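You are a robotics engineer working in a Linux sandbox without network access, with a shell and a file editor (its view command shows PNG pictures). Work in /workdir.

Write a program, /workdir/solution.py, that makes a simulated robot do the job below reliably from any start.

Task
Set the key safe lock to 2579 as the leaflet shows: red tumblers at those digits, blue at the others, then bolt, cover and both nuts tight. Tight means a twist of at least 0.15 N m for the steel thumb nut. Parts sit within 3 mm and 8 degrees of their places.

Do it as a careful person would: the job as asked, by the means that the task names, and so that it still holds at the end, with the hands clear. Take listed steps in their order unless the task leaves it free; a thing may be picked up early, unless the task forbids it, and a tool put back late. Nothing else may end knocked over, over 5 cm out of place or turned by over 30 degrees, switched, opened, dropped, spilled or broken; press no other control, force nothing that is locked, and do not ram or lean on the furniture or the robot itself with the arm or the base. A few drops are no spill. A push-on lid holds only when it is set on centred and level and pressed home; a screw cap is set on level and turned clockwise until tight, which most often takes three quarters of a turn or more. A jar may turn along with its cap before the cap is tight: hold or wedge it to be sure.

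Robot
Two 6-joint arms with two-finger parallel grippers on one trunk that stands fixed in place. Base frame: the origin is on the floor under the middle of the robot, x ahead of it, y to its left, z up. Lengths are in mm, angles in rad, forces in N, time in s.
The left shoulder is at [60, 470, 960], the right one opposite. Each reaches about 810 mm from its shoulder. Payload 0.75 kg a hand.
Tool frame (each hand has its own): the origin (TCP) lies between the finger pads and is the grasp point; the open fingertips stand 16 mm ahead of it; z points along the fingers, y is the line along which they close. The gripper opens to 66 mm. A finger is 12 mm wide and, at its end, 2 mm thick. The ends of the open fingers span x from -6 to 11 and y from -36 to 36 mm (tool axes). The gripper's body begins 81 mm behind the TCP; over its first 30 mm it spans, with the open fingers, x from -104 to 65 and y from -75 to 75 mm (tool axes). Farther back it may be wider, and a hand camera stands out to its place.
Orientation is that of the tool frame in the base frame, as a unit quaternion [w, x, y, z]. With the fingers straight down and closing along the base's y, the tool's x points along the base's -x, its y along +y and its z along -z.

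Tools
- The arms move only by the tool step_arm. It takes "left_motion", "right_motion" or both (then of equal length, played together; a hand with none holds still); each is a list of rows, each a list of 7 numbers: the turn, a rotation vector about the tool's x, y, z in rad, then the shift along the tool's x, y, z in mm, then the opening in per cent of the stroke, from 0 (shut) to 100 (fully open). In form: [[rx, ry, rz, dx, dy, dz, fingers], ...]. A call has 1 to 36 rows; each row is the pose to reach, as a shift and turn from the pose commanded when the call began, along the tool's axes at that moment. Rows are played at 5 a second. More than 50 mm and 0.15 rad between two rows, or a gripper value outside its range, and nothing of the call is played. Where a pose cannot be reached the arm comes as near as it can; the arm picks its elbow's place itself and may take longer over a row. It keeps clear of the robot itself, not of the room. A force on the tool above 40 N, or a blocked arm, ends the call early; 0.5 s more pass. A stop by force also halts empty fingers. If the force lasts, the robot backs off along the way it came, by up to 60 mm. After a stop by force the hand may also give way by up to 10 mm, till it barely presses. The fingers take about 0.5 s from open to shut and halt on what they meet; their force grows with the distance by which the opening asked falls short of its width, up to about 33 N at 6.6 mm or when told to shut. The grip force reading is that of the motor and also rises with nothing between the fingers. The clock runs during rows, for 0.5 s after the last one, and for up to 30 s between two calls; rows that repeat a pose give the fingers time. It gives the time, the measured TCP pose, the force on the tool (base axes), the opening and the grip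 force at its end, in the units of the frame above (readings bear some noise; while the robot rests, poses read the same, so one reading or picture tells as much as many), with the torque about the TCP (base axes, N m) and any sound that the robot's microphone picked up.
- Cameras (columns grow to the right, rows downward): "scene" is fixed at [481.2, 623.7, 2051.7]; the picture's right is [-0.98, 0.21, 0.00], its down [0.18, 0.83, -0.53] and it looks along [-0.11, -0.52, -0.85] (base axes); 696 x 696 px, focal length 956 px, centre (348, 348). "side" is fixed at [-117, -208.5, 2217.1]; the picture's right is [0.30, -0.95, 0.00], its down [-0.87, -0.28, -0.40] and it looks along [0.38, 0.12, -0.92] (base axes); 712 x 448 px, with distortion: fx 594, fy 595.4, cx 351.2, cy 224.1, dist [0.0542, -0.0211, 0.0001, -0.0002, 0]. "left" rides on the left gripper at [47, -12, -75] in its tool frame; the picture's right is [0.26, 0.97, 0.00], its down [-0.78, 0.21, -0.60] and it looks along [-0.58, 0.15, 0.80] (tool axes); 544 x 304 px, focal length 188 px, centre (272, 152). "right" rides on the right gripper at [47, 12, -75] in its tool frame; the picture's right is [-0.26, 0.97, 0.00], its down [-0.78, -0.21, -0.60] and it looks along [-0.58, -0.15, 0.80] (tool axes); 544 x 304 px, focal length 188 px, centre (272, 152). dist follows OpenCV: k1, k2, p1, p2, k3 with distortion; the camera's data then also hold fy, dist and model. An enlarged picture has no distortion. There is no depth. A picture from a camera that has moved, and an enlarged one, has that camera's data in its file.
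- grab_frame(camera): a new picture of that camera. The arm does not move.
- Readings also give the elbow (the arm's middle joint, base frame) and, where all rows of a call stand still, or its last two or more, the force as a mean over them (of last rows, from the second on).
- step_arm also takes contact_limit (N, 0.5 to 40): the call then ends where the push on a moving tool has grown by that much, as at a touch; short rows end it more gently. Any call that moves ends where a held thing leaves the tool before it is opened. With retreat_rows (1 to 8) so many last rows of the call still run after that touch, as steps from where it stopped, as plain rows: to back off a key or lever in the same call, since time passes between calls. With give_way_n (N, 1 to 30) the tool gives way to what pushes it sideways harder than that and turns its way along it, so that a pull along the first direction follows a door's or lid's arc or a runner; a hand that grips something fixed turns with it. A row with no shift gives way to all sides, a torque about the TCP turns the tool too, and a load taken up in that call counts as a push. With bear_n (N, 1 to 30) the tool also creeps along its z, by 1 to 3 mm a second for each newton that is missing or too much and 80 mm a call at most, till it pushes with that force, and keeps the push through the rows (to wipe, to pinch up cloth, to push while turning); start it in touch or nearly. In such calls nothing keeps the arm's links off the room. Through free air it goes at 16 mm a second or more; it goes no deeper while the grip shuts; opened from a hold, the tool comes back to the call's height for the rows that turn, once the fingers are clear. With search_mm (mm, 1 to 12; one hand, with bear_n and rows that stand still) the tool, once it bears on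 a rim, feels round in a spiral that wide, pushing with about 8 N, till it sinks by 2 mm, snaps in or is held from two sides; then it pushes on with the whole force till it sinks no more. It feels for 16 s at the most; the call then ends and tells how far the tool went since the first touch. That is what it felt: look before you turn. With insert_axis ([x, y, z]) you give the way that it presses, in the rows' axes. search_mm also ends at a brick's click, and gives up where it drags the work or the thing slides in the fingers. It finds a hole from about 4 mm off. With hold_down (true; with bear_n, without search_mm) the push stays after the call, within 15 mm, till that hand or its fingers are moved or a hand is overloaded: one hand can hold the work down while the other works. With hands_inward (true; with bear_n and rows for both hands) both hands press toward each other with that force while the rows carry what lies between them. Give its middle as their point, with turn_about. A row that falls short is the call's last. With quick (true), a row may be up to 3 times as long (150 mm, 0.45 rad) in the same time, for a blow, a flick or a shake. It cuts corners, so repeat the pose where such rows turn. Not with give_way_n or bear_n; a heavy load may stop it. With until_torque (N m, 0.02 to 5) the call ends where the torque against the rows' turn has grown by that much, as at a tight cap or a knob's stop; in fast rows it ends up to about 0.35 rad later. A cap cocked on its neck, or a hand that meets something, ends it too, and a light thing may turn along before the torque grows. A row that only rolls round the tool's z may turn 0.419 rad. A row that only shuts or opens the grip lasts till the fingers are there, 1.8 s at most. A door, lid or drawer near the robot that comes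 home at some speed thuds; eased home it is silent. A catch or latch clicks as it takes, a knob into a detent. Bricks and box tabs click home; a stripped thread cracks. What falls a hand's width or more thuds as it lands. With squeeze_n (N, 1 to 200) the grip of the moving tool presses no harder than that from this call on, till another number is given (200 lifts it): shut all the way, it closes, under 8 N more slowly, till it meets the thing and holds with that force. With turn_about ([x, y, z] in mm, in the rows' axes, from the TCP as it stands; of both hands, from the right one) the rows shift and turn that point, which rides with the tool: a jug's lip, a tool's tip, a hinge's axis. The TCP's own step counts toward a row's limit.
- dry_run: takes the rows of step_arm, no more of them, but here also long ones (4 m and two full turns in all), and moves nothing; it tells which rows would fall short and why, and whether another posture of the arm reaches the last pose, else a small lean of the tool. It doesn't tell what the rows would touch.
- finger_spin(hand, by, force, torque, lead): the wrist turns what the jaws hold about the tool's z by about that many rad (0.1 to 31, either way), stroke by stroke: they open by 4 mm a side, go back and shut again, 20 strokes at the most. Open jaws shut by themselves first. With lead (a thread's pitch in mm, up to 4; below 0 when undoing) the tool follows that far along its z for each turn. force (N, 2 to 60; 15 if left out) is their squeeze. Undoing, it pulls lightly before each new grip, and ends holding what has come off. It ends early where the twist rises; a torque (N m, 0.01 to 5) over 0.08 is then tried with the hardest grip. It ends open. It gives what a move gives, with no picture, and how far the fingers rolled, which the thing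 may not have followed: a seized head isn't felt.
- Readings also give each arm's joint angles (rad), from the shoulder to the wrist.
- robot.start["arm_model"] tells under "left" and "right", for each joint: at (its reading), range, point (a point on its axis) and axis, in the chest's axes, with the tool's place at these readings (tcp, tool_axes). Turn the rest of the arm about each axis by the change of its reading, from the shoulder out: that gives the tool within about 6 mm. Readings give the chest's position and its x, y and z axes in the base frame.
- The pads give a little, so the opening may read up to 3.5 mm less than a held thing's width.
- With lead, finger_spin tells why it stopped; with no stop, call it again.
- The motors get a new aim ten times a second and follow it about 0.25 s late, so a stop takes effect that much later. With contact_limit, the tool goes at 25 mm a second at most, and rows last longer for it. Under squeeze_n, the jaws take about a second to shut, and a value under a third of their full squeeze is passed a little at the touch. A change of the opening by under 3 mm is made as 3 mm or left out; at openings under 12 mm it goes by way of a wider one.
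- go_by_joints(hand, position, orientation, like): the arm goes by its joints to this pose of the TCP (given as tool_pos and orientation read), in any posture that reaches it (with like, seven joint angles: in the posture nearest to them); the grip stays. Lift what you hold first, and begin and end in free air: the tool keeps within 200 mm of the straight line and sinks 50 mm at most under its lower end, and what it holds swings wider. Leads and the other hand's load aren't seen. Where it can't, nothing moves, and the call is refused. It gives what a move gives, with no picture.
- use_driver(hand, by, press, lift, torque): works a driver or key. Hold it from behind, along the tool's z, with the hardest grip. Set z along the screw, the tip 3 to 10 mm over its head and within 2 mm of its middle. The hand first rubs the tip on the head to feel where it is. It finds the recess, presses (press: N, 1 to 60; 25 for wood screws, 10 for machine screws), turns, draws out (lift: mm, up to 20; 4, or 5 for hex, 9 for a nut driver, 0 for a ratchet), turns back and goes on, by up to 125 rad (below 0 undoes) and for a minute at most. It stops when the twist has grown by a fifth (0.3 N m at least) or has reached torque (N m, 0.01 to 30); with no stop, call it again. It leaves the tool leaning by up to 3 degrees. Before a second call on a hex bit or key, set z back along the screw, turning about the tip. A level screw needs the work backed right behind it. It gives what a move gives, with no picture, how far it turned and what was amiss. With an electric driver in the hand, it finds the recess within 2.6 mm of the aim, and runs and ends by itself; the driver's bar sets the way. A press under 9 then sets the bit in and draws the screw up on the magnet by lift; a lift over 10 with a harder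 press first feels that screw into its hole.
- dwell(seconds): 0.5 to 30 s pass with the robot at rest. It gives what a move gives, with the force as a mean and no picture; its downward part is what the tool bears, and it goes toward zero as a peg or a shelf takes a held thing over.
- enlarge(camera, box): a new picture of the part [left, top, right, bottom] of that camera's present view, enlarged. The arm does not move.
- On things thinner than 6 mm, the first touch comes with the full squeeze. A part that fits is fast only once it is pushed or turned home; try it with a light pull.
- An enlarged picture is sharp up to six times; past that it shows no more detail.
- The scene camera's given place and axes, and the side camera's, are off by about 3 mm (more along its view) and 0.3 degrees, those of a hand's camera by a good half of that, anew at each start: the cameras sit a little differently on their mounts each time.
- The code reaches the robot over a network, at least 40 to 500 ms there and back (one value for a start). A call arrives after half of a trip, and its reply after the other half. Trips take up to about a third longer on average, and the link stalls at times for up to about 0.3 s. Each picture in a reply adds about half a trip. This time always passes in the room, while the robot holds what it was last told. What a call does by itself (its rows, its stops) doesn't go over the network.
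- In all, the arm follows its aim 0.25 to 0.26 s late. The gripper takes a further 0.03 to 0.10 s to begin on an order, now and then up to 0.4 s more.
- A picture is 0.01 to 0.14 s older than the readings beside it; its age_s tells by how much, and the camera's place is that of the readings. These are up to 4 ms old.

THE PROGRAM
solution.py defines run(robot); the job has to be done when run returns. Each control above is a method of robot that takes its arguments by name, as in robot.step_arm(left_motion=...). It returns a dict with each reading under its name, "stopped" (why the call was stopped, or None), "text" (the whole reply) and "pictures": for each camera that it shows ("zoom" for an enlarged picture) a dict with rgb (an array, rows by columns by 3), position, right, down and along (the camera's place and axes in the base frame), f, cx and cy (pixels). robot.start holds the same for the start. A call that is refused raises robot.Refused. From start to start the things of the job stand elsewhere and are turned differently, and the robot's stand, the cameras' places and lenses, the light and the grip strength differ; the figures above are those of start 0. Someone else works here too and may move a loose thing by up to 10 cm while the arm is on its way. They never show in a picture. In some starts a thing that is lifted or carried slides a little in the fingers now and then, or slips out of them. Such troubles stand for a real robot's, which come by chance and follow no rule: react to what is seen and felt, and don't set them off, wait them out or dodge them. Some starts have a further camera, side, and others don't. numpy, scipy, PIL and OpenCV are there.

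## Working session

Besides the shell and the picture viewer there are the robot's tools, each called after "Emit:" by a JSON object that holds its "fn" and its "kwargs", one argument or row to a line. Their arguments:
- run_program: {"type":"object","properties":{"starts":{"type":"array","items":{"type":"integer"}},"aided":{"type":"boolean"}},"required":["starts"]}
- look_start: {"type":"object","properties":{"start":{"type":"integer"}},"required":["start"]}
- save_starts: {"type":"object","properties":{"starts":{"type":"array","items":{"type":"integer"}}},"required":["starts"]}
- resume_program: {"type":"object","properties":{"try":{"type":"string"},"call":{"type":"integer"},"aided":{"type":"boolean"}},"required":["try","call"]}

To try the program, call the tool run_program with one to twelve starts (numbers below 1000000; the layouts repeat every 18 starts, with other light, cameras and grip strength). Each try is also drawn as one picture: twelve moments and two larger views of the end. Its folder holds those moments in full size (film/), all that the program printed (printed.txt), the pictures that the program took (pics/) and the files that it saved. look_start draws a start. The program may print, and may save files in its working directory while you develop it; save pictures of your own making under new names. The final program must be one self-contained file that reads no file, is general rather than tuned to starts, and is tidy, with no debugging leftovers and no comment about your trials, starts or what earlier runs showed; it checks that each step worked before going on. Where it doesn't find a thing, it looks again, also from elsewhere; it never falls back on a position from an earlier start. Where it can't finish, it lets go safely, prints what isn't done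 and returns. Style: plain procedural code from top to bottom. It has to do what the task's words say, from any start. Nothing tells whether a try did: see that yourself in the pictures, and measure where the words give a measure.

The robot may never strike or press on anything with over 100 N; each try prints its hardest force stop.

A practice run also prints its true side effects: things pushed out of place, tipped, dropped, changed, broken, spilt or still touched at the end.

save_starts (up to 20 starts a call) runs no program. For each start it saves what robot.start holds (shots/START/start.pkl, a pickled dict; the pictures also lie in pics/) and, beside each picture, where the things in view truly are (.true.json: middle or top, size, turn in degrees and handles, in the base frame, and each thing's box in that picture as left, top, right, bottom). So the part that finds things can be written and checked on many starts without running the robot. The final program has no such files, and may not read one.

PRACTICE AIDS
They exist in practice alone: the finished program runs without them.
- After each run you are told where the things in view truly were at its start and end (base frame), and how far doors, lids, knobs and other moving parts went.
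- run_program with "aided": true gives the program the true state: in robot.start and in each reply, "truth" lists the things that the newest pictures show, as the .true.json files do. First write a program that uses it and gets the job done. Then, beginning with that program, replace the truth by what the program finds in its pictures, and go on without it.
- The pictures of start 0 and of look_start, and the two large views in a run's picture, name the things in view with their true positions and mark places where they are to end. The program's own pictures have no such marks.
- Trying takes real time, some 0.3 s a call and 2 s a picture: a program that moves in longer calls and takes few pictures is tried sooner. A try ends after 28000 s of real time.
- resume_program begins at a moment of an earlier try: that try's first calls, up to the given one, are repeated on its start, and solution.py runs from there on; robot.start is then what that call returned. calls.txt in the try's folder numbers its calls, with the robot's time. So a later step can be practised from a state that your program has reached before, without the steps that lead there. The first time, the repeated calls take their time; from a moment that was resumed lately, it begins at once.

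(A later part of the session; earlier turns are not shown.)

```bash
cd /workdir && sed -n '906,1060p' runs/024_start49/trace.txt | cut -c1-190
```

```text
[1037 1921s] CHECKPOINT left nut
[1037 1921s] plan nut right 22 11.47 True [-88.28 -98.15 -20.27] [ 0.43 75.   25.5 ]
[1042 1936s] look nut 0.01 1.11 [0.] [-1.45  0.5   0.03] [0. 0. 1.]
[1054 1964s] found nut 0.53 [ -59.64 -183.36  -20.76] [-0. -0.  1.]
[1054 1964s] CHECKPOINT left nut
[1054 1964s] plan nut right 22 11.49 True [ -59.64 -183.36  -20.76] [ 0.43 75.   25.5 ]
[1057 1974s] look nut 0.96 90.3 [0.91] [-0.68  0.83  0.59] [ 0. -0.  1.]
[1059 1978s] settle 0 False [-1.7  -1.48  1.31  3.14  4.9 ] 3.8 [ 3.97  2.09  1.19 -7.42 -3.    7.12]
[1060 1981s] settle 1 True [-0.67  0.5  12.03 -0.22  3.57] 4.5 [  3.97   2.09   1.19 -10.56  -4.4   11.87]
[1060 1981s] lower 24.5 2.4 [ 413.75 -276.98] [0.8, 0.8, 3.1]
[1061 1982s] lower 20.2 5.8 [ 414.42 -276.93] [-1.5, 0.1, 4.6]
[1062 1983s] lower 11.1 4.4 [ 412.9 -277.5] [-4.6, -1.5, 1.3]
[1063 1984s] lower 4.3 4.3 [ 412.62 -276.98] [-0.6, -1.7, 4.0]
[1064 1985s] lower 1.3 4.0 [ 411.69 -276.51] [-3.2, -2.5, 2.7]
[1065 1986s] lower -0.5 3.7 [ 411.3  -276.93] [-9.1, -3.9, 0.2]
[1066 1987s] shut [ 1.22 -0.5   1.07 -2.67 10.71 -0.02] 22.0
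[1069 1992s] hold 0.84 75.13 [ 0.02  0.   -0.31  0.54 -6.25  0.15] 22.0
[1070 1992s] door 1.0 142.48 [ 0.39 -0.21 -0.57  0.26 -0.34  0.72]
[1070 1992s] error [-1.59 -1.03 -6.53  5.59  4.96]
[1071 1996s] settle 0 False [  0.74  -0.04  -7.84  -2.43 -13.76] -8.7 [  2.14 -12.64  13.52  -3.73 -11.96   1.99]
[1072 1997s] !! step_arm stopped in row 5 (right hand): the force on the tool passed its limit at 40 N (the readings are from after the stop); the commanded pose is now the measured one []
[1073 1997s] hold 0.85 76.8 [ 0.03  0.05 -0.12  1.34 -4.29  0.19] 22.0
[1074 1997s] door 1.0 154.73 [-0.89  2.54 -0.    0.14  0.22  1.33]
[1074 1997s] error [-0.4  -2.25 -5.76  3.77 -6.79]
[1075 2002s] settle 0 False [ 0.29 -0.6  -0.29 -4.56  1.23] -9.2 [-0.03 -4.38 -8.9   1.76  5.93  1.69]
[1076 2006s] settle 1 False [ 0.34 -1.52 -2.6  -0.62 -0.79] -2.7 [  0.82  -4.06 -14.15   2.97   7.35   2.47]
[1077 2009s] settle 2 True [0.15 0.9  0.38 2.54 0.12] 3.0 [  0.82  -4.06 -14.15   4.24  -2.84   0.29]
[1078 2011s] settle 3 True [-1.16 -1.63 -4.69  1.26 -1.31] -7.3 [  0.82  -4.06 -14.15   5.58   7.67   0.43]
[1079 2015s] settle 4 False [-0.87  0.48 -1.24  3.56 -0.  ] 5.3 [ 0.17 -1.43 -8.86  4.82  3.12 -0.88]
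[1080 2018s] settle 5 False [ 1.03 -0.86 -0.38  1.05 -2.73] 2.3 [ 1.57 -0.66 -5.88  4.62  1.11 -1.39]
[1081 2020s] settle 6 True [-0.54  0.52  4.35  3.04  2.9 ] -3.1 [ 1.57 -0.66 -5.88  4.88  5.01 -0.95]
[1082 2023s] settle 7 True [ 1.5   1.25  2.56 -0.31  4.51] 0.9 [ 1.57 -0.66 -5.88  4.64 -3.55  0.88]
[1083 2025s] settle 8 True [-1.56 -0.72 -3.1  10.05 -0.24] -8.3 [ 1.57 -0.66 -5.88  3.96  0.45 -0.27]
[1084 2029s] settle 9 False [ 0.7   0.85 -1.17 -0.88 -1.28] 0.4 [ 1.06 -6.63  6.31  5.18 -5.32 -1.95]
[1085 2029s] hold 0.81 68.1 [ 0.01 -0.03 -0.27  2.5  -7.99  0.85] 21.6
[1086 2029s] door 1.0 130.18 [ 0.47  0.42  0.8  -0.4   0.28  2.78]
[1086 2029s] error [ 0.14  0.32 -6.42  4.02 -4.2 ]
[1086 2029s] lower 17.0 -2.4 [475.08 -22.46] None
[1087 2031s] lower 10.9 -0.1 [474.11 -21.74] [2.4, 2.0, 4.9]
[1088 2032s] lower 7.8 3.4 [474.97 -21.17] [10.4, 9.5, 11.5]
[1089 2033s] lower 5.9 6.2 [475.12 -21.  ] [-13.6, -14.1, -3.1]
[1090 2034s] lower 0.9 4.6 [476.   -22.73] [-18.4, -18.1, -4.2]
[1091 2035s] lower 0.8 6.0 [475.95 -22.62] [-20.4, -21.7, -3.6]
[1091 2035s] entered 6.25
[1091 2035s] lower 6.0 6.0 [478.63 -16.22] [-20.4, -21.7, -3.6]
[1092 2036s] lower 6.0 6.1 [478.77 -16.18] [-20.0, -21.9, 0.2]
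[1093 2037s] lower 5.8 13.0 [479.   -15.89] [13.0, 11.9, 20.5]
[1095 2039s] stroke 0.01 0.01 True 0.05 3.91 963.56 20.9
[1095 2039s] lower 6.0 3.9 [479.3  -16.21] [15.4, 14.5, 16.4]
[1096 2040s] lower 6.1 7.6 [479.09 -16.31] [-18.4, -19.6, -3.3]
[1097 2041s] lower 6.0 11.2 [479.17 -16.19] [-19.5, -19.5, 1.5]
[1101 2044s] friction -0.06
[1102 2044s] nut 0.85 96.54 [-1.9  -2.51  0.85] 966.89 [0.44]
[1102 2044s] regrip [-0.33  5.84] -9.44 0.27
[1104 2050s] settle 0 False [-1.04 -0.94  1.53 -3.26  1.91] -9.6 [  0.82  -5.43 -11.69   5.58   6.22   0.32]
[1105 2054s] settle 1 False [ 0.58 -0.16  1.45  3.21  1.34] 2.8 [ 2.18 -5.85 -5.74  3.16  2.52  1.7 ]
[1105 2054s] lower 21.8 -4.4 [474.17 -25.76] [9.3, 9.0, 7.1]
[1106 2055s] lower 14.8 -3.4 [473.08 -25.76] [2.6, 2.1, 3.1]
[1107 2056s] lower 10.6 0.4 [472.98 -25.27] [-14.9, -14.2, -4.2]
[1108 2058s] lower 4.4 0.6 [474.11 -24.95] [-17.7, -18.7, -6.7]
[1109 2058s] lower 1.0 -0.2 [473.75 -24.95] [-21.0, -20.4, -7.4]
[1110 2059s] lower 0.3 0.6 [474.05 -24.55] [-14.3, -13.0, -3.6]
[1112 2060s] nut 0.79 84.72 [0.32 0.14 0.77] 967.66 [0.47]
[1112 2060s] regrip [0.04 0.73] 8.6 0.27
[1112 2060s] lower 7.6 -5.1 [474.35 -24.32] None
[1113 2061s] lower -2.3 -5.7 [474.56 -23.74] [-12.7, -13.3, -5.7]
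[1115 2062s] nut 0.83 90.62 [-0.12 -0.04  0.22] 967.88 [0.47]
[1115 2062s] regrip [-0.06  0.94] 4.28 0.27
[1115 2062s] lower 3.3 -3.8 [474.21 -24.08] None
[1116 2063s] lower -2.3 -6.4 [474.43 -23.74] [11.3, 11.0, 6.6]
[1118 2064s] nut 0.78 85.83 [-0.03  0.03 -0.3 ] 967.57 [0.47]
[1118 2064s] regrip [-0.3   0.75] -1.53 0.26
[1119 2065s] lower 6.0 -9.1 [473.14 -19.19] [-20.5, -19.8, -7.0]
[1120 2066s] lower 5.8 -4.5 [473.41 -18.96] [17.1, 16.6, 12.8]
[1121 2067s] lower 5.8 -1.0 [473.18 -19.04] [-15.8, -16.2, 0.1]
[1122 2068s] lower 5.8 2.3 [473.37 -18.83] [16.5, 15.5, 15.6]
[1123 2069s] lower 5.8 5.9 [473.21 -18.89] [-19.8, -19.9, 0.1]
[1124 2070s] lower 5.7 9.3 [473.49 -18.78] [14.2, 13.1, 18.5]
[1126 2072s] stroke 0.11 0.12 True 0.06 3.11 965.21 20.9
[1126 2072s] lower 6.0 3.1 [477.49 -19.52] [15.8, 14.2, 15.6]
[1127 2073s] lower 6.0 6.7 [477.29 -19.62] [-18.1, -19.2, -0.6]
[1128 2074s] lower 6.0 10.3 [477.2  -19.52] [-16.4, -17.4, 0.6]
[1132 2078s] friction 0.01
[1133 2078s] nut 0.82 91.27 [-0.65 -0.12 -0.29] 967.18 [0.46]
[1133 2078s] regrip [-0.56  0.15] -6.83 0.26
[1135 2084s] settle 0 False [-0.72  1.    3.    0.78 -4.26] -5.1 [ 1.23 -9.51 -8.66  2.42  5.38 -1.77]
[1136 2088s] settle 1 False [-1.31 -0.75 -2.3  -2.89  1.52] 4.8 [  0.08   3.68 -24.33   4.58  12.88  -0.78]
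[1137 2090s] settle 2 True [ 1.18  1.04  3.94 -8.43  1.12] 8.6 [  0.08   3.68 -24.33   3.11   8.39   0.98]
[1138 2093s] settle 3 False [-0.24  0.79  5.09 -3.25 -0.19] -3.8 [ -0.43   4.89 -34.42   2.46  17.06   1.17]
[1139 2095s] settle 4 True [ 1.78  0.74 -3.99 -6.79 -0.41] 3.3 [ -0.43   4.89 -34.42   5.78   3.11   0.33]
[1140 2098s] settle 5 True [-1.25 -1.31 -7.89  3.01  1.05] -5.0 [ -0.43   4.89 -34.42   5.17   9.83   1.99]
[1141 2100s] settle 6 True [ 0.12  0.68  0.57 -2.34 -4.77] -5.0 [ -0.43   4.89 -34.42   4.9   11.06  -0.76]
[1141 2100s] lower 14.0 -10.8 [473.48 -24.66] [6.5, 6.1, 2.1]
[1142 2102s] lower 11.3 -5.5 [474.05 -24.14] [-15.4, -15.0, -6.8]
[1143 2103s] lower 10.5 0.5 [474.68 -24.54] [-3.8, -6.0, 0.6]
[1144 2104s] lower 0.5 -3.2 [474.41 -24.58] [9.2, 7.3, 6.6]
[1146 2105s] nut 0.79 87.03 [0.52 0.18 0.35] 967.53 [0.48]
[1146 2105s] regrip [0.59 0.35] 6.64 0.27
[1146 2105s] lower 5.6 -3.3 [474.66 -24.62] None
[1147 2106s] lower 0.4 -4.8 [475.13 -23.96] [9.4, 9.9, 6.2]
[1149 2107s] nut 0.8 87.75 [-0.36  0.07 -0.36] 967.17 [0.46]
[1149 2107s] regrip [0.41 0.05] 2.79 0.26
[1149 2107s] lower 1.8 -7.5 [474.18 -24.78] None
[1150 2108s] lower 3.9 -3.9 [474.33 -24.85] [-11.1, -11.0, -4.3]
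[1151 2108s] lower 0.7 -4.8 [475.22 -24.26] [9.4, 10.3, 6.5]
[1153 2109s] nut 0.77 84.15 [ 0.09 -0.1   0.14] 967.31 [0.46]
[1153 2109s] regrip [ 0.31 -0.06] 2.15 0.26
[1153 2109s] lower 1.2 -7.9 [474.18 -24.98] None
[1154 2110s] lower 1.4 -6.2 [474.18 -24.98] [-7.9, -7.2, -3.2]
[1155 2111s] lower 2.4 -3.7 [474.83 -24.45] [3.1, 2.0, 3.6]
[1156 2112s] lower -2.5 -7.0 [475.29 -23.66] [10.7, 10.5, 5.7]
[1158 2112s] nut 0.83 92.38 [ 0.07  0.31 -0.15] 967.16 [0.46]
[1158 2112s] regrip [1.21 0.82] -1.0 0.27
[1159 2114s] lower 6.0 -7.1 [474.03 -18.81] [5.6, 5.2, 5.3]
[1160 2115s] lower 6.0 -3.5 [473.9  -18.84] [-15.3, -15.0, -0.4]
[1161 2116s] lower 5.9 -0.0 [474.1  -18.74] [11.0, 10.4, 11.8]
[1162 2117s] lower 6.0 3.4 [473.94 -18.74] [-7.7, -8.4, 1.4]
[1163 2118s] lower 5.9 7.1 [474.16 -18.58] [0.8, 0.4, 10.0]
[1164 2119s] lower 5.8 10.5 [474.06 -18.62] [-16.1, -17.0, 1.2]
[1166 2122s] stroke 0.12 0.23 True 0.06 3.21 965.49 20.9
[1166 2122s] lower 6.0 3.1 [478.29 -19.2 ] [9.0, 8.2, 13.1]
[1167 2122s] lower 5.9 6.7 [478.27 -19.25] [-14.9, -15.6, 0.2]
[1168 2123s] lower 5.8 8.0 [478.51 -19.11] [10.1, 8.9, 17.6]
[1169 2124s] lower 5.7 11.6 [478.51 -19.11] [13.3, 11.9, 21.5]
[1173 2128s] friction -0.05
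[1174 2128s] nut 0.8 92.38 [ 0.85  0.12 -0.17] 966.87 [0.46]
[1174 2128s] regrip [-2.2   4.19] -9.75 0.26
[1176 2133s] settle 0 False [ 2.21  2.21  2.91 -2.32 -0.4 ] -8.4 [ -0.36 -13.11 -16.42   4.69  -2.22  -2.54]
[1177 2137s] settle 1 False [ 2.2   1.85  9.56 -5.4  -0.75] 2.1 [  0.51 -15.05 -10.15   2.86   1.72  -2.05]
[1178 2140s] settle 2 True [-0.39 -0.15 -1.48  4.54  0.97] 2.4 [  0.51 -15.05 -10.15   3.89  -0.25  -2.71]
[1178 2140s] lower 21.4 -10.9 [473.9  -25.14] [-8.0, -9.1, -4.8]
[1179 2141s] lower 12.9 -11.4 [473.77 -24.95] [0.7, 0.5, -0.7]
[1180 2142s] lower 12.0 -4.6 [474.41 -24.33] [8.9, 8.4, 7.0]
[1181 2143s] lower 3.7 -5.7 [474.12 -24.18] [9.6, 10.4, 5.9]
[1182 2144s] lower 1.7 -5.5 [474.51 -23.89] [9.3, 9.2, 6.0]
[1183 2145s] lower 0.8 -4.9 [474.08 -24.31] [-14.1, -14.7, -7.1]
[1185 2146s] nut 0.77 84.71 [0.27 0.11 0.49] 967.36 [0.47]
[1185 2146s] regrip [-1.43 -0.3 ] 4.07 0.26
[1185 2146s] lower 3.1 -5.7 [473.6 -24.7] None
[1186 2147s] lower -2.5 -9.5 [473.5  -24.89] [8.0, 8.7, 3.8]
[1188 2148s] nut 0.79 87.11 [-0.13 -0.12 -0.02] 967.34 [0.48]
[1188 2148s] regrip [-0.97 -0.83] -1.42 0.25
[1189 2149s] lower 6.0 -5.8 [473.19 -19.96] [-20.0, -19.2, -5.4]
[1190 2150s] lower 5.9 -2.3 [473.43 -19.64] [15.8, 15.7, 14.0]
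[1191 2151s] lower 5.9 1.2 [473.34 -19.64] [-4.3, -5.0, 3.7]
[1192 2152s] lower 5.9 4.8 [473.36 -19.6 ] [-2.0, -3.3, 6.6]
[1193 2153s] lower 5.7 8.1 [473.03 -19.38] [-18.0, -19.3, -0.2]
[1195 2156s] stroke 0.13 0.36 True 0.07 2.4 965.81 21.2
[1195 2156s] lower 6.0 2.4 [477.71 -19.57] [13.7, 12.2, 15.8]
[1196 2156s] lower 5.9 5.9 [477.59 -19.52] [12.5, 11.0, 14.8]
[1197 2158s] lower 5.9 9.5 [477.49 -19.63] [-7.8, -8.2, 5.0]
[1201 2161s] friction -0.02
[1202 2161s] nut 0.8 90.07 [-0.45 -0.08 -0.5 ] 966.72 [0.46]
[1202 2161s] regrip [-0.74  0.78] -4.59 0.25
[1203 2163s] lower 6.0 -11.1 [472.85 -18.28] [20.4, 19.1, 10.9]
```

```bash
cd /workdir && grep -E "stroke|twists|CHECK|friction|!!" runs/024_start49/trace.txt | sed -n '24,220p' | cut -c1-150
```

```text
[1054 1964s] CHECKPOINT left nut
[1072 1997s] !! step_arm stopped in row 5 (right hand): the force on the tool passed its limit at 40 N (the readings are from after the stop); the com
[1095 2039s] stroke 0.01 0.01 True 0.05 3.91 963.56 20.9
[1101 2044s] friction -0.06
[1126 2072s] stroke 0.11 0.12 True 0.06 3.11 965.21 20.9
[1132 2078s] friction 0.01
[1166 2122s] stroke 0.12 0.23 True 0.06 3.21 965.49 20.9
[1173 2128s] friction -0.05
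[1195 2156s] stroke 0.13 0.36 True 0.07 2.4 965.81 21.2
[1201 2161s] friction -0.02
[1212 2174s] stroke 0.13 0.49 True 0.11 2.2 954.25 20.9
[1218 2180s] friction -0.01
[1264 2263s] stroke 0.13 0.62 True 0.12 2.91 966.88 20.9
[1270 2270s] friction -0.01
[1348 2405s] stroke 0.15 0.77 True 0.13 2.51 965.7 20.9
[1354 2411s] friction -0.07
[1374 2442s] stroke 0.15 0.92 True 0.08 2.31 965.87 21.2
[1380 2449s] friction -0.01
[1410 2498s] stroke 0.14 1.06 True 0.11 1.61 959.3 22.0
[1416 2504s] friction -0.04
[1440 2550s] stroke 0.15 1.21 True 0.09 2.81 967.79 20.9
[1447 2558s] friction 0.01
[1460 2570s] stroke 0.13 1.34 True 0.08 6.94 959.42 21.2
[1465 2575s] friction 0.0
[1482 2601s] stroke 0.16 1.5 True 0.1 1.41 961.34 21.6
[1488 2608s] friction -0.05
[1521 2662s] stroke 0.14 1.64 True 0.12 2.41 960.83 21.2
[1527 2668s] friction -0.01
[1540 2685s] stroke 0.15 1.79 False 0.15 -1.51 961.05 22.3
[1543 2689s] friction -0.03
[1546 2693s] stroke 0.15 1.94 False 0.19 -1.11 963.18 21.2
[1549 2696s] friction 0.02
[1552 2700s] stroke 0.15 2.09 False 0.14 -0.11 959.82 22.3
[1555 2704s] friction -0.02
[1558 2708s] stroke 0.15 2.24 True 0.11 -0.8 965.18 21.2
[1561 2712s] friction 0.01
[1597 2791s] stroke 0.14 2.38 False 0.17 -0.12 962.37 21.2
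[1600 2794s] friction -0.04
[1603 2798s] stroke 0.14 2.52 True 0.08 -1.02 960.74 21.6
[1606 2802s] friction -0.06
[1635 2854s] stroke 0.16 2.68 True 0.14 -0.11 965.44 21.2
[1638 2857s] friction 0.0
[1673 2927s] stroke 0.16 2.83 True 0.13 -1.11 960.33 21.6
[1676 2930s] friction -0.02
[1679 2935s] stroke 0.16 2.99 True 0.14 -0.61 965.69 21.2
[1682 2939s] friction -0.02
[1690 2948s] stroke 0.15 3.14 False 0.17 -0.92 956.39 21.2
[1693 2951s] friction -0.03
[1696 2955s] stroke 0.17 3.3 False 0.18 -1.11 959.9 21.6
[1699 2959s] friction -0.02
[1740 3027s] stroke 0.16 3.46 False 0.17 -1.32 961.97 22.3
[1743 3030s] friction -0.04
[1746 3034s] stroke 0.16 3.62 True 0.1 -0.62 960.12 21.6
[1749 3038s] friction -0.01
[1774 3085s] stroke 0.16 3.78 False 0.15 0.68 963.47 21.2
[1777 3088s] friction 0.01
[1787 3102s] stroke 0.16 3.93 True 0.13 -0.61 961.98 21.6
[1790 3106s] friction 0.02
[1848 3210s] stroke 0.16 4.1 False 0.16 -1.14 957.74 22.0
[1851 3213s] friction -0.04
[1854 3218s] stroke 0.17 4.27 False 0.18 -0.41 961.98 22.0
[1857 3221s] friction -0.02
[1860 3226s] stroke 0.17 4.44 False 0.16 -0.81 959.53 22.7
[1863 3230s] friction -0.04
[1866 3235s] stroke 0.16 4.61 False 0.16 -1.01 962.17 21.6
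[1869 3238s] friction -0.01
[1875 3244s] stroke 0.17 4.77 True 0.14 -1.3 962.98 21.6
[1878 3248s] friction -0.04
[1931 3347s] stroke 0.16 4.94 False 0.19 0.38 961.96 21.6
[1934 3350s] friction -0.03
[1954 3380s] stroke 0.16 5.09 False 0.16 0.07 961.81 22.7
[1957 3384s] friction -0.0
[1960 3392s] stroke 0.16 5.25 False 0.15 0.07 960.09 22.0
[1967 3399s] twists [0.17 0.14 0.17 0.14 0.15 0.13 0.15]
[1970 3402s] friction -0.01
[1973 3404s] stroke 0.0 5.25 True 0.03 -0.12 960.16 22.3
[1976 3406s] friction -0.03
[1979 3408s] stroke 0.0 5.25 True 0.03 -0.02 961.89 22.0
[1982 3411s] friction -0.0
[1994 3424s] stroke 0.0 5.25 True 0.01 -0.12 964.49 21.6
[1997 3427s] friction 0.02
[2010 3444s] stroke 0.0 5.25 True 0.02 -0.12 963.17 21.6
[2013 3447s] friction 0.0
[2068 3554s] stroke 0.0 5.25 True 0.13 -0.13 961.55 22.0
[2071 3556s] friction 0.01
[2077 3560s] stroke 0.0 5.25 True -0.02 -0.13 960.03 22.3
[2080 3563s] friction 0.0
[2098 3586s] stroke 0.0 5.25 True -0.02 -0.24 957.5 22.3
[2101 3589s] friction 0.01
[2129 3622s] stroke 0.0 5.25 True 0.01 -0.11 963.67 21.6
[2132 3625s] friction -0.06
[2158 3673s] stroke 0.0 5.25 True -0.02 -0.12 962.65 22.0
[2161 3676s] friction -0.0
[2164 3678s] stroke 0.0 5.25 True -0.01 -0.13 962.1 22.0
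[2167 3681s] friction 0.02
[2170 3683s] stroke 0.0 5.25 True 0.02 -0.03 962.89 22.0
[2173 3686s] friction -0.0
[2198 3715s] stroke 0.0 5.25 True -0.06 -0.03 964.58 21.6
[2201 3718s] friction 0.03
[2214 3726s] stroke 0.0 5.25 True -0.03 -0.02 963.27 22.0
[2217 3729s] friction 0.01
[2231 3743s] stroke 0.0 5.25 True -0.02 -0.13 962.17 22.0
[2234 3746s] friction -0.01
[2237 3748s] stroke 0.0 5.25 True 0.06 -0.02 964.39 21.6
[2240 3751s] friction 0.05
[2243 3753s] stroke 0.0 5.25 True -0.02 -0.13 963.84 21.6
[2246 3755s] friction -0.01
[2256 3762s] stroke 0.0 5.25 True 0.0 -0.13 960.93 22.3
[2259 3765s] friction 0.03
[2280 3803s] stroke 0.0 5.26 True 0.03 -0.15 957.2 22.3
[2283 3805s] friction -0.05
[2316 3861s] stroke 0.0 5.26 True 0.03 -0.13 964.61 21.6
[2319 3864s] friction -0.01
[2336 3880s] stroke 0.0 5.26 True -0.0 -0.02 963.5 22.0
[2339 3883s] friction 0.03
[2353 3909s] stroke 0.0 5.26 True 0.05 -0.13 963.77 22.0
[2356 3912s] friction -0.02
[2373 3943s] stroke 0.0 5.26 True 0.04 0.08 963.78 22.0
[2376 3946s] friction 0.04
[2406 3987s] stroke 0.0 5.26 True 0.0 -0.02 961.99 22.3
[2409 3990s] friction -0.03
[2434 4022s] stroke 0.0 5.26 True -0.01 -0.12 961.24 22.3
[2437 4025s] friction -0.05
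[2490 4119s] stroke 0.0 5.26 True 0.0 -0.13 962.39 22.0
[2493 4121s] friction 0.02
[2538 4185s] stroke 0.0 5.26 True -0.02 -0.13 960.91 22.3
[2541 4188s] friction 0.03
```

```bash
cd /workdir && grep -E "stroke|twists|CHECK|plan|!!|home" runs/024_start95/trace.txt | sed -n '/left nut/,$p' | cut -c1-120 | awk '{ if ($3=="stroke") printf "%s %s %s %s %s %s %s| ", $1,$4,$5,substr($6,1,1),$7,$9,$10; else printf "\n%s\n", $0 }' | grep -v '^$' | cut -c1-1500
```

```text
[642 1188s] CHECKPOINT left nut
[642 1188s] plan nut right 22 9.07 False [ -25.95 -145.11  -21.  ] [-95.58 -25.86 -20.5 ]
[667 1237s] CHECKPOINT left nut
[667 1237s] plan nut left 22 6.64 True [-95.84 -25.92 -20.45] [-0.06 75.   25.5 ]
[705 0.0 0.0 T 0.01 964.14 21.2| [721 0.19 0.19 T 0.06 957.8 20.9| [748 0.22 0.41 T 0.04 963.78 21.2| [779 0.88 1.29 T 0.05 959.38 20.9| 
[809 1464s] !! step_arm stopped in row 7 (left hand): the torque grew by the amount asked; the commanded pose is now the
[809 0.11 1.41 F -0.08 953.17 20.9| [846 0.88 2.29 T 0.09 961.92 20.9| [856 0.88 3.17 T 0.12 959.62 20.9| [864 0.88 4.05 T 0.1 965.45 20.9| [896 0.88 4.93 T 0.07 965.0 20.9| [912 0.87 5.81 T 0.12 962.77 20.9| 
[929 1670s] !! step_arm stopped in row 14 (left hand): the torque grew by the amount asked; the commanded pose is now th
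[929 0.12 5.92 F -0.06 960.42 21.8| 
[936 1678s] twists [0.23 0.27 0.25 0.25 0.25 0.23 0.22]
[968 1726s] !! step_arm stopped in row 3 (left hand): the torque grew by the amount asked; the commanded pose is now the
[968 0.0 5.93 F -0.05 961.95 21.5| 
[975 1733s] twists [0.26 0.29 0.17 0.24 0.25 0.27 0.12]
[983 1741s] home left nut 0.66 68.41 [-0.3  -0.37  2.81 10.82 -3.13  0.  ] [0.9]
[983 1741s] CHECKPOINT right nut
[983 1741s] plan nut right 22 6.67 True [ -40.85 -251.35  -21.61] [ -0.44 -53.    25.5 ]
[1012 1801s] !! step_arm stopped in row 4 (right hand): the force on the tool passed its limit at 40 N (the readings are
[1022 0.0 0.0 T 0.02 962.41 21.2| [1071 0.15 0.15 T 0.07 967.35 22.0| [1099 0.12 0.27 T 0.08 967.64 21.2| [1131 0.13 0.39 T 0.06 963.9 20.9| [1147 0.12 0.52 T 0.11 962.26 21.2| [1164 0.13 0.65 T 0.05 958.11 20.9| [1180 0.14 0.79 T 0.07 956.01 22.0| [1207 0.15 0.94 T 0.1 962.67 21.2| [1233 0.16 1.1 T 0.1 961.44 22.0| [1264 0.16 1.26 T 0.12 964.11 20.9| [1280 0.16 1.41 T 0.07 962.38 21.8| [1310 0.17 1.59 T 0.1 963.14 21.2| [1319 0.18 1.77 T 0.07 963.23 21.2| [1325 0.17 1.94 T 0.07 962.11 21.2| [1331 0.17 2.11 T 0.09 966.25 21.2| [1345 0.0 2.11 T -0.01 964.71 22.6| [1351 0.0 2.11 T -0.01 964.51 22.6| [1360 0.0 2.11 T -0.01 964.93 22.3| [1381 0.17 2.29 T 0.09 965.67 20.9| [1412 0.18 2.47 T 0.09 964.22 21.2| [1418 0.18 2.65 T 0.11 963.29 20.9| [1424 0.17 2.82 T 0.13 961.27 21.2| [1449 0.19 3.01 T 0.1 965.01 20.9| [1458 0.18 3.19 T 0.06 965.13 21.2| [1468 0.19 3.38 T 0.13 958.94 21.2| [1474 0.2 3.58 T 0.11 960.88 21.2| [1488 0.2 3.78 T 0.05 963.49 21.2| [1498 0.2 3.97 T 0.12 959.22 21.2| [1508 0.21 4.18 T 0.09 963.98 21.2| [1517 0.2 4.38 T 0.07 963.57 21.2| [1523 0.19 4.57 T 0.08 963.58 21.2| [1534 0.2 4.76 T 0.11 962.27 21.2| [1553 0.2 4.96 T 0.12 962.12 21.2|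 [1559 0.19 5.15 T 0.1 961.45 21.2| [1571 0.21 5.36 T 0.08 963.37 20.9| [1590 0.2 5.55 T 0.1 958.77 21.2| [1613 0.19 5.74 T 0.07 959.39 21.2| 
[1619 2578s] !! step_arm stopped in row 20 (right hand): the torque grew by the amount asked; the commanded pose is now 
[1619 0.17 5.91 F -0.09 959.35 20.6| 
[1626 2586s] twists [ 0.21  0.19  0.1   0.12  0.16 -0.04 -0.  ]
[1645 0.0 5.91 T -0.02 959.36 22.6| [1651 0.0 5.91 T -0.04 959.95 22.6| [1657 0.0 5.91 T -0.0 960.38 22.6| [1663 0.0 5.91 T -0.18 961.38 22.6| [1679 0.0 5.91 T -0.03 962.57 22.0| [1692 0.0 5.91 T -0.13 962.58 22.0| [1722 0.0 5.91 T -0.03 962.68 22.0| [1747 0.0 5.91 T -0.01 958.15 22.9| [1769 0.0 5.91 T -0.13 959.9 22.6| [1775 0.0 5.91 T 0.01 962.01 22.0| [1816 0.0 5.91 T -0.18 961.59 22.6| [1822 0.0 5.91 T 0.0 961.83 22.6| [1839 0.0 5.91 T -0.13 963.34 22.0| [1848 0.0 5.91 T -0.11 962.83 22.0| [1869 0.0 5.91 T -0.16 958.59 22.9| [1875 0.0 5.91 T -0.03 961.41 22.3| [1881 0.0 5.91 T -0.04 961.43 22.3| [1887 0.0 5.91 T -0.14 961.52 22.6| [1904 0.0 5.91 T -0.16 958.85 22.9| [1910 0.0 5.91 T -0.02 959.05 22.9| [1916 0.0 5.91 T -0.09 960.07 22.6| [1959 0.0 5.91 T -0.04 962.24 22.3| [1965 0.0 5.91 T -0.11 960.67 22.6| [1971 0.0 5.91 T -0.07 961.95 22.3| [1998 0.0 5.91 T -0.03 960.93 22.3| [2059 0.0 5.91 T -0.07 962.75 22.0| [2079 0.0 5.91 T -0.05 962.73 22.0| [2100 0.0 5.91 T -0.04 961.83 22.0| [2106 0.0 5.91 T -0.08 963.14 21.8| [2128 0.0 5.91 T -0.15 961.85 22.0| [2169 0.0 5.91 T -0.02 958.6 22.6| [2231 0.0 5.91 T -0.02 962.83 21.8| [2251 0.0 5.91 T -0.03 962.43 22.0| [2269 0.0 5.91 T -0.04 961.85 22.0| [2289 0.0 5.91 T -0.05 961.45 22.0| [2295 0.0 5.91 T -0.13 962.16 22.0| [2312 0.0 5.91 T 0.01 960.73 22.3| [2318 0.0 5.91 T -0.03 961.61 22.0| [2324 0.0 5.91 T -0.11 962.15 22.0| [2359 0.0 5.91 T -0.03 958.15 22.6| [2365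 0.0 5.91 T -0.18 959.18 22.6| [2371 0.0 5.91 T -0.03 961.17 2
[2665 3576s] CHECKPOINT right nut
[2684 3608s] !! step_arm stopped in row 4 (right hand): the torque grew by the amount asked; the commanded pose is now t
[2684 0.03 5.94 F -0.09 965.11 21.2| 
[2691 3616s] twists [0.23 0.29 0.27 0.19 0.2  0.16 0.11]
[2719 3650s] !! step_arm stopped in row 7 (right hand): the torque grew by the amount asked; the commanded pose is now t
[2719 0.06 6.0 F -0.05 964.41 21.2| 
[2723 3654s] !! step_arm stopped in row 1 (right hand): the held thing left the tool; the commanded pose is now the meas
[2726 3657s] twists [ 0.16  0.15 -0.08 -0.09 -0.    0.05  0.05]
[2743 0.02 6.02 F 0.26 963.76 21.5| 
[2750 3691s] twists [0.2  0.21 0.21 0.25 0.27 0.19 0.13]
[2756 0.0 6.02 T 0.09 964.43 22.0| 
[2761 3701s] !! step_arm stopped in row 2 (right hand): the held thing left the tool; the commanded pose is now the meas
[2763 3704s] CHECKPOINT right nut
[2788 0.06 6.08 T -0.02 964.91 20.0| 
[2806 3771s] !! step_arm stopped in row 8 (right hand): the torque grew by the amount asked; the commanded pose is now t
[2806 0.06 6.14 F -0.13 960.83 21.2| 
[2813 3779s] twists [0.19 0.27 0.36 0.33 0.28 0.3  0.29]
[2819 3786s] !! step_arm stopped in row 6 (right hand): the torque grew by the amount asked; the commanded pose is now t
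[2819 0.04 6.18 F -0.14 961.52 21.2| 
[2826 3793s] twists [0.2  0.31 0.25 0.3  0.3  0.28 0.25]
[2854 3855s] home right nut 0.88 308.35 [-0.19  0.5   0.25  0.49  0.01  0.  ] [0.97]
```

```bash
cd /workdir && grep -E "stroke|twists|CHECK|plan|!!|home" runs/024_start67/trace.txt | sed -n '/left nut/,$p' | cut -c1-120 | awk '{ if ($3=="stroke") printf "%s %s %s %s %s %s %s| ", $1,$4,$5,substr($6,1,1),$7,$9,$10; else printf "\n%s\n", $0 }' | grep -v '^$' | cut -c1-1500
```

```text
[692 1234s] CHECKPOINT left nut
[692 1234s] plan nut right 22 11.31 True [-87.73 -96.31 -20.85] [ 0.23 75.   25.5 ]
[732 0.01 0.01 T 0.09 964.47 20.8| [762 0.11 0.12 T 0.11 964.08 20.8| [825 0.12 0.23 T 0.09 967.63 20.8| [843 0.12 0.36 T 0.12 961.77 21.1| [889 0.13 0.49 T 0.11 961.86 21.8| [914 0.13 0.62 T 0.14 963.54 21.8| [926 0.13 0.75 T 0.11 966.39 20.8| [945 0.12 0.87 T 0.05 964.39 20.8| [961 0.13 1.01 T 0.12 962.88 21.1| [987 0.13 1.14 T 0.08 962.68 21.1| [1000 0.14 1.28 T 0.11 960.75 21.8| [1015 0.14 1.42 T 0.13 964.29 20.8| [1034 0.13 1.55 T 0.14 953.68 20.8| [1055 0.14 1.7 T 0.07 967.84 20.8| [1080 0.13 1.83 T 0.07 967.04 20.8| [1095 0.12 1.95 T 0.11 963.09 21.1| [1114 0.13 2.09 T 0.13 962.85 21.1| 
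[1203 1966s] CHECKPOINT left nut
[1217 0.01 2.09 T 0.07 965.12 21.1| [1223 0.09 2.18 T 0.1 967.6 20.8| [1229 0.08 2.26 F 0.15 967.1 20.8| [1235 0.09 2.35 T 0.09 966.51 20.8| [1241 0.09 2.43 T 0.11 967.61 20.8| [1247 0.09 2.52 T 0.1 966.71 20.8| [1253 0.09 2.61 T 0.08 967.42 20.8| [1259 0.09 2.69 T 0.1 966.09 20.8| [1265 0.09 2.78 T 0.11 966.29 20.8| [1271 0.09 2.86 T 0.13 963.07 21.1| [1277 0.08 2.95 T 0.09 964.69 20.8| [1283 0.09 3.03 T 0.1 964.38 20.8| [1289 0.08 3.12 T 0.1 965.62 20.8| [1295 0.09 3.2 T 0.05 966.0 20.8| [1301 0.09 3.29 T 0.07 961.79 21.1| [1307 0.09 3.37 T 0.12 965.7 20.8| [1318 0.08 3.46 T 0.13 965.78 20.8| [1324 0.09 3.54 T 0.11 962.14 21.1| [1330 0.09 3.63 T 0.11 962.58 20.8| [1346 0.09 3.72 T 0.08 963.55 20.8| [1352 0.09 3.82 T 0.05 961.13 20.8| [1358 0.09 3.91 T 0.11 961.54 20.8| [1364 0.09 4.0 T 0.13 963.14 20.8| [1370 0.09 4.1 T 0.09 961.53 20.8| [1392 0.09 4.19 T 0.1 965.42 20.8| [1398 0.09 4.28 F 0.14 964.53 20.8| [1404 0.09 4.38 T 0.12 962.22 20.8| [1410 0.09 4.47 T 0.11 962.62 20.8| [1416 0.1 4.57 T 0.08 965.14 20.8| [1422 0.09 4.66 T 0.09 965.22 20.8| [1428 0.09 4.76 T 0.08 963.1 20.8| [1434 0.09 4.85 T 0.09 963.72 20.8| [1440 0.1 4.95 T 0.11 963.82 20.8| [1446 0.1 5.05 T 0.12 962.08 20.8| [1452 0.1 5.16 F 0.14 962.2 20.8| 
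[1459 2262s] twists [0.16 0.13 0.15 0.13 0.12 0.12 0.16]
[1465 0.08 5.24 F 0.15 960.89 20.8| 
[1472 2277s] twists [0.13 0.14 0.14 0.11 0.19 0.18 0.17]
[1486 0.06 5.29 T 0.11 963.69 20.8| [1492 0.1 5.4 T 0.09 960.95 20.8| [1510 0.1 5.5 F 0.14 961.98 20.8| 
[1517 2335s] twists [0.15 0.1  0.15 0.12 0.13 0.12 0.12]
[1523 0.08 5.58 T 0.11 959.46 20.8| [1529 0.1 5.68 T 0.13 960.57 20.8| [1535 0.09 5.77 T 0.12 960.84 20.8| [1549 0.09 5.86 F 0.22 963.55 20.8| 
[1556 2387s] twists [0.22 0.24 0.25 0.24 0.29 0.28 0.33]
[1562 2393s] !! step_arm stopped in row 3 (right hand): the torque grew by the amount asked; the commanded pose is now t
[1562 0.01 5.88 F -0.2 960.67 21.4| 
[1569 2401s] twists [0.09 0.29 0.32 0.32 0.34 0.37 0.32]
[1577 2408s] home left nut 0.76 71.13 [ 0.07  0.03  2.96 -5.39 -0.34 -0.01] [0.91]
[1577 2408s] CHECKPOINT right nut
[1577 2408s] plan nut right 22 2.72 True [ -71.44 -273.44  -21.67] [  1.11 -52.99  25.5 ]
[1612 0.47 0.47 T 0.04 960.85 20.8| [1631 0.88 1.35 T 0.06 959.76 20.8| [1657 0.88 2.23 T 0.05 961.53 20.8| [1668 0.88 3.12 T 0.04 960.83 20.8| [1676 0.88 4.0 T 0.06 961.43 20.8| [1707 0.88 4.88 T 0.07 960.82 20.8| [1727 0.88 5.76 T 0.03 958.51 20.8| 
[1740 2681s] !! step_arm stopped in row 19 (right hand): the torque grew by the amount asked; the commanded pose is now 
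[1740 0.16 5.92 F -0.08 959.97 21.1| 
[1747 2688s] twists [0.21 0.24 0.27 0.28 0.32 0.33 0.36]
[1761 2701s] !! step_arm stopped in row 3 (right hand): the torque grew by the amount asked; the commanded pose is now t
[1761 0.01 5.92 F -0.27 960.16 21.8| 
[1768 2708s] twists [ 0.1   0.16  0.13  0.09  0.03 -0.01  0.03]
[1774 2714s] !! step_arm stopped in row 4 (right hand): the torque grew by the amount asked; the commanded pose is now t
[1774 0.02 5.95 F -0.26 959.98 20.8| 
[1781 2721s] twists [0.13 0.26 0.31 0.29 0.35 0.34 0.34]
[1789 2729s] home right nut 0.82 94.7 [ 0.11  0.02  1.42  0.28  3.59 -0.01] [0.91]
```

```bash
cd /workdir && sed -n '/CHECKPOINT left nut/,$p' runs/024_start53/trace.txt | cut -c1-150 | head -120
```

```text
[726 1435s] CHECKPOINT left nut
[726 1435s] plan nut right 22 3.95 True [-105.08 -138.79  -21.16] [ 0.15 75.   25.5 ]
[729 1443s] look nut 0.87 101.99 [0.91] [ 0.38 -0.73  1.06] [ 0. -0.  1.]
[731 1448s] settle 0 False [-1.05  0.55  3.8  -2.11  2.33] 1.6 [ 2.57  5.44 -1.69 -8.43 -0.83  3.8 ]
[732 1451s] settle 1 True [ 0.65  0.22  3.12 -7.55  0.44] 1.2 [ 2.57  5.44 -1.69 -9.33 -0.33  5.1 ]
[732 1451s] lower 21.2 0.7 [ 363.24 -294.39] [-2.0, -1.2, 3.1]
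[733 1452s] lower 14.4 1.9 [ 362.78 -294.62] [-3.4, -2.9, 3.4]
[734 1454s] lower 6.1 1.5 [ 361.92 -295.07] [-6.4, -4.4, 0.1]
[735 1455s] lower 2.7 1.4 [ 361.67 -295.22] [-6.3, -4.3, 1.2]
[736 1456s] lower 2.3 2.6 [ 361.66 -295.28] [-3.9, -2.9, 3.2]
[737 1457s] lower -0.3 1.4 [ 361.14 -295.42] [-7.5, -5.6, 0.4]
[738 1458s] shut [ -0.88   0.27   0.31   0.27 -10.39   0.98] 21.8
[742 1469s] hold 0.89 82.72 [ 0.4  -0.02  0.1  -0.89 -2.   -0.02] 21.8
[743 1469s] door 1.0 162.42 [ 0.48  0.53  0.06  0.   -0.94 -1.82]
[743 1469s] error [ 1.95 -1.4   0.49  7.86 -4.33]
[744 1472s] settle 0 False [ 0.57  0.45 -4.57 -0.23 -6.12] -1.5 [  1.76  -5.41  16.22  -6.91 -10.83   1.51]
[745 1475s] settle 1 True [ -0.69  -1.72 -11.38   2.86  -0.66] -5.4 [ 1.76 -5.41 16.22 -5.37 -7.79  1.81]
[746 1479s] settle 2 False [ 0.15 -1.07 -2.58 -1.24 -4.73] -1.0 [ 1.96 -3.85 11.46 -3.56 -6.19 -0.48]
[747 1482s] settle 3 True [ 0.7   0.42  1.68 -2.47 -2.44] -1.0 [ 1.96 -3.85 11.46 -2.56 -8.55 -1.89]
[748 1485s] settle 4 True [-0.73 -0.41  1.19  0.72  2.59] -7.1 [ 1.96 -3.85 11.46 -3.43 -2.36 -0.62]
[749 1489s] settle 5 False [-0.51 -0.29 -3.68  2.78 -2.13] -0.9 [ 1.61 -7.64 17.3  -2.92 -7.98 -1.97]
[750 1489s] hold 0.84 78.0 [ 0.02  0.   -0.05 -0.99  0.02 -0.09] 21.8
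[751 1489s] door 1.0 158.32 [-0.17  0.43  0.04  0.05 -0.42 -1.63]
[751 1489s] error [-0.33 -0.71 -4.73  1.96 -0.49]
[751 1489s] lower 16.2 -1.5 [469.38 -79.49] None
[752 1492s] lower 10.2 2.5 [469.46 -79.38] [1.9, 2.3, 4.4]
[753 1493s] lower 3.3 1.6 [469.4  -79.23] [-14.7, -15.9, -5.0]
[754 1494s] lower 2.2 2.5 [469.47 -78.94] [-13.1, -13.0, -6.8]
[755 1495s] lower 1.9 3.6 [469.43 -78.94] [-23.0, -22.6, -7.6]
[756 1496s] lower 1.7 5.0 [469.69 -78.78] [14.6, 16.5, 16.6]
[757 1497s] lower 1.8 4.8 [469.4  -78.85] [-21.8, -22.5, -6.4]
[758 1498s] lower 1.8 5.4 [469.51 -78.75] [-7.8, -8.4, 3.6]
[759 1499s] lower 1.8 7.3 [469.4  -78.75] [3.0, 3.4, 11.8]
[760 1500s] lower 1.8 8.8 [469.4  -78.75] [-11.4, -11.5, 3.5]
[761 1500s] lower 1.0 9.9 [469.86 -78.69] [11.5, 12.1, 17.9]
[761 1500s] entered 6.04
[761 1500s] lower 6.0 9.9 [472.73 -77.51] [11.5, 12.1, 17.9]
[765 1515s] stroke 0.87 0.87 True 0.03 2.29 959.83 21.2
[765 1515s] lower 6.0 -1.8 [471.39 -74.8 ] [19.3, 20.4, 15.8]
[766 1517s] lower 5.9 4.0 [471.09 -75.01] [-17.1, -18.5, -5.4]
[767 1518s] lower 5.8 5.9 [471.4  -74.91] [-4.4, -4.2, 6.9]
[768 1519s] lower 5.7 12.3 [471.33 -74.91] [-20.2, -22.4, -1.6]
[772 1527s] friction -0.04
[773 1527s] nut 0.87 103.57 [-0.21 -0.19  1.8 ] 966.42 [0.48]
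[773 1527s] regrip [-1.77 -0.92] -11.26 0.06
[775 1533s] settle 0 False [-0.4   0.17  0.09  1.08  1.32] -1.6 [ 1.39 -8.86 17.05 -3.46 -8.29 -1.53]
[775 1533s] lower 17.4 -0.6 [468.88 -79.09] [-18.8, -20.7, -9.4]
[776 1534s] lower 10.4 -0.4 [469.4  -78.55] [8.2, 9.4, 7.5]
[777 1536s] lower 3.6 -0.3 [469.64 -78.54] [8.7, 8.6, 7.1]
[778 1536s] lower 1.5 -0.3 [469.71 -78.44] [8.8, 9.9, 6.7]
[779 1538s] lower -1.1 -5.2 [469.38 -78.33] [7.5, 7.9, 5.6]
[781 1539s] nut 0.88 104.77 [-0.14  0.33  2.15] 968.57 [0.47]
[781 1539s] regrip [0.16 0.31] -3.77 0.06
[782 1541s] lower 6.0 -13.4 [473.25 -77.  ] [-13.6, -14.7, -7.2]
[783 1542s] lower 5.9 -9.9 [473.46 -76.85] [8.4, 9.7, 3.8]
[784 1543s] lower 5.9 -6.4 [472.92 -77.  ] [10.6, 10.7, 6.1]
[785 1544s] lower 5.8 -4.5 [473.11 -76.9 ] [11.3, 12.6, 9.8]
[786 1545s] lower 5.8 0.6 [472.9 -77. ] [-19.3, -20.3, -1.4]
[787 1546s] lower 5.7 0.7 [473.13 -76.95] [-19.8, -21.1, 0.7]
[788 1548s] lower 4.9 5.4 [473.65 -76.5 ] [14.3, 17.0, 17.9]
[789 1549s] lower 4.9 1.3 [473.57 -76.48] [-13.0, -13.1, 3.0]
[790 1550s] lower 3.2 7.7 [474.18 -76.46] [13.2, 15.5, 18.8]
[791 1551s] lower 0.6 9.3 [474.24 -76.05] [17.2, 18.0, 18.7]
[793 1559s] !! step_arm stopped in row 18 (right hand): the torque grew by the amount asked; the commanded pose is now the measured one []
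[793 1559s] stroke 0.35 1.23 False -0.09 0.0 952.8 21.0
[793 1559s] lower 6.0 0.0 [467.77 -84.38] [-1.9, -2.1, -0.8]
[794 1560s] lower 7.2 4.8 [468.   -84.11] [-10.2, -9.8, -0.2]
[795 1561s] lower 5.9 4.8 [468.31 -84.28] [8.7, 11.2, 11.7]
[796 1562s] lower 5.9 10.3 [468.1  -84.38] [-19.6, -20.0, 0.2]
[800 1568s] friction -0.02
[801 1568s] nut 0.69 80.56 [ 1.41 -0.02 -5.16] 963.06 [0.46]
[801 1568s] regrip [-2.4  -2.02] -4.83 0.06
[803 1574s] settle 0 False [ 0.8  -0.38  1.55 -3.22  5.94] 3.0 [ 0.7   7.12 -7.25  0.46  5.68  4.21]
[804 1576s] settle 1 True [0.44 0.91 5.32 1.38 4.79] 4.2 [ 0.7   7.12 -7.25 -0.67  0.04  6.89]
[805 1579s] settle 2 True [-0.68 -0.79  1.69  1.34  0.62] -6.4 [ 0.7   7.12 -7.25  0.04 11.44  6.83]
[806 1583s] settle 3 False [ 0.01 -1.12 -4.93  2.78 -1.85] -0.3 [ 1.19  3.93 -1.02  1.02  5.1   6.65]
[807 1586s] settle 4 True [-1.54 -1.08 -5.52 10.15 -1.17] 4.7 [ 1.19  3.93 -1.02  0.38 -1.79  5.85]
[808 1588s] settle 5 True [-0.68  0.17 -0.01  4.94  2.21] 0.4 [ 1.19  3.93 -1.02 -0.8  -1.12  6.64]
[808 1588s] lower 19.4 -0.4 [469.88 -78.77] [-18.4, -18.2, -8.7]
[809 1590s] lower 10.1 1.3 [469.96 -78.63] [12.4, 12.8, 7.0]
[810 1591s] lower 11.0 8.3 [470.48 -79.15] [-8.9, -10.0, -1.8]
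[811 1593s] lower 0.6 4.4 [470.79 -78.68] [9.6, 10.7, 6.5]
[813 1594s] nut 0.88 104.3 [-1.95  0.09  2.53] 965.59 [0.47]
[813 1594s] regrip [2.21 0.04] -4.48 0.06
[815 1600s] settle 0 False [ 0.7   0.06  2.14 -3.31  2.24] 0.9 [ 1.51  7.62 -5.91 -0.39  3.64  8.28]
[816 1603s] settle 1 True [ 1.3   0.75  5.33 -4.95 -1.77] -2.0 [ 1.51  7.62 -5.91  0.39  5.64  7.41]
[817 1605s] settle 2 True [-0.34 -0.54 -5.68  3.79 -0.54] 2.7 [ 1.51  7.62 -5.91  2.52 -6.32  7.31]
[817 1605s] lower 21.7 -5.9 [468.12 -79.54] [-6.3, -7.3, -1.2]
[818 1607s] lower 13.5 3.6 [467.65 -79.16] [-18.7, -19.2, -8.5]
[819 1608s] lower 7.8 5.5 [468.22 -79.26] [-19.8, -22.1, -8.4]
[820 1609s] lower -2.4 -1.6 [469.27 -77.83] [11.5, 12.0, 5.4]
[822 1610s] nut 0.88 103.09 [ 0.24 -0.26 -0.25] 965.34 [0.46]
[822 1610s] regrip [-0.43 -0.11] 3.7 0.06
[822 1610s] lower 2.7 -7.2 [468.8  -78.83] None
[823 1612s] lower 0.8 -5.5 [469.2  -78.53] [15.7, 15.8, 7.3]
[824 1613s] lower 9.6 -2.5 [468.49 -78.57] [-20.4, -22.4, -7.7]
[825 1614s] lower 2.7 -3.0 [468.28 -78.23] [4.1, 4.9, 4.4]
[826 1615s] lower 1.0 -1.4 [468.36 -78.12] [-9.2, -8.7, -2.7]
[827 1616s] lower -4.6 -2.4 [468.63 -77.57] [6.0, 5.6, 2.8]
[829 1617s] nut 0.86 101.99 [ 0.21  0.1  -1.23] 964.11 [0.47]
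[829 1617s] regrip [-1.07  0.08] -0.76 0.06
[830 1619s] lower 6.0 -10.2 [472.65 -76.85] [-1.8, -2.6, -0.1]
[831 1620s] lower 6.0 -2.4 [472.42 -77.01] [-14.3, -15.7, -5.8]
[832 1621s] lower 5.9 -2.8 [472.84 -76.73] [11.5, 11.9, 10.2]
[833 1623s] lower 5.8 4.5 [472.85 -76.81] [14.2, 15.5, 11.9]
[834 1624s] lower 5.9 6.0 [472.63 -76.83] [-19.5, -23.0, 0.1]
[835 1625s] lower 5.7 9.9 [473.06 -76.72] [15.7, 18.4, 19.0]
[839 1640s] stroke 0.88 2.11 True 0.05 4.77 960.88 22.0
[839 1640s] lower 6.0 -1.6 [470.78 -74.58] [6.2, 8.0, 8.8]
[840 1641s] lower 5.9 4.8 [470.91 -74.56] [16.9, 17.5, 17.2]
[841 1642s] lower 5.9 7.7 [471.01 -74.56] [15.9, 17.0, 17.6]
[842 1643s] lower 5.8 7.8 [470.91 -74.49] [-2.6, -2.5, 8.4]
[843 1644s] lower -0.8 9.4 [471.65 -73.7 ] [18.9, 18.4, 18.5]
[847 1653s] friction -0.02
[848 1653s] nut 0.87 104.86 [-4.4  -5.73  1.41] 964.64 [0.44]
[848 1653s] regrip [3.03 6.54] -7.0 0.04
[850 1659s] settle 0 False [ 1.65  2.21  7.25 -5.13  1.27] -9.4 [ 1.44 -7.52  4.16  1.61 -5.74  7.8 ]
[851 1663s] settle 1 False [-0.06  1.27  3.6  -1.15  0.66] 7.4 [ 0.82 -0.24  5.76  0.57 -4.47  7.33]
[852 1666s] settle 2 False [-0.4   0.31 -0.95  0.94 -1.34] 5.3 [ 0.27  4.36  8.42  0.63 -6.58  6.03]
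[853 1668s] settle 3 False [ 1.03 -0.74  3.64 -5.99  0.88] -5.4 [ 1.24  6.24 -5.64  1.56  4.24  7.44]
```

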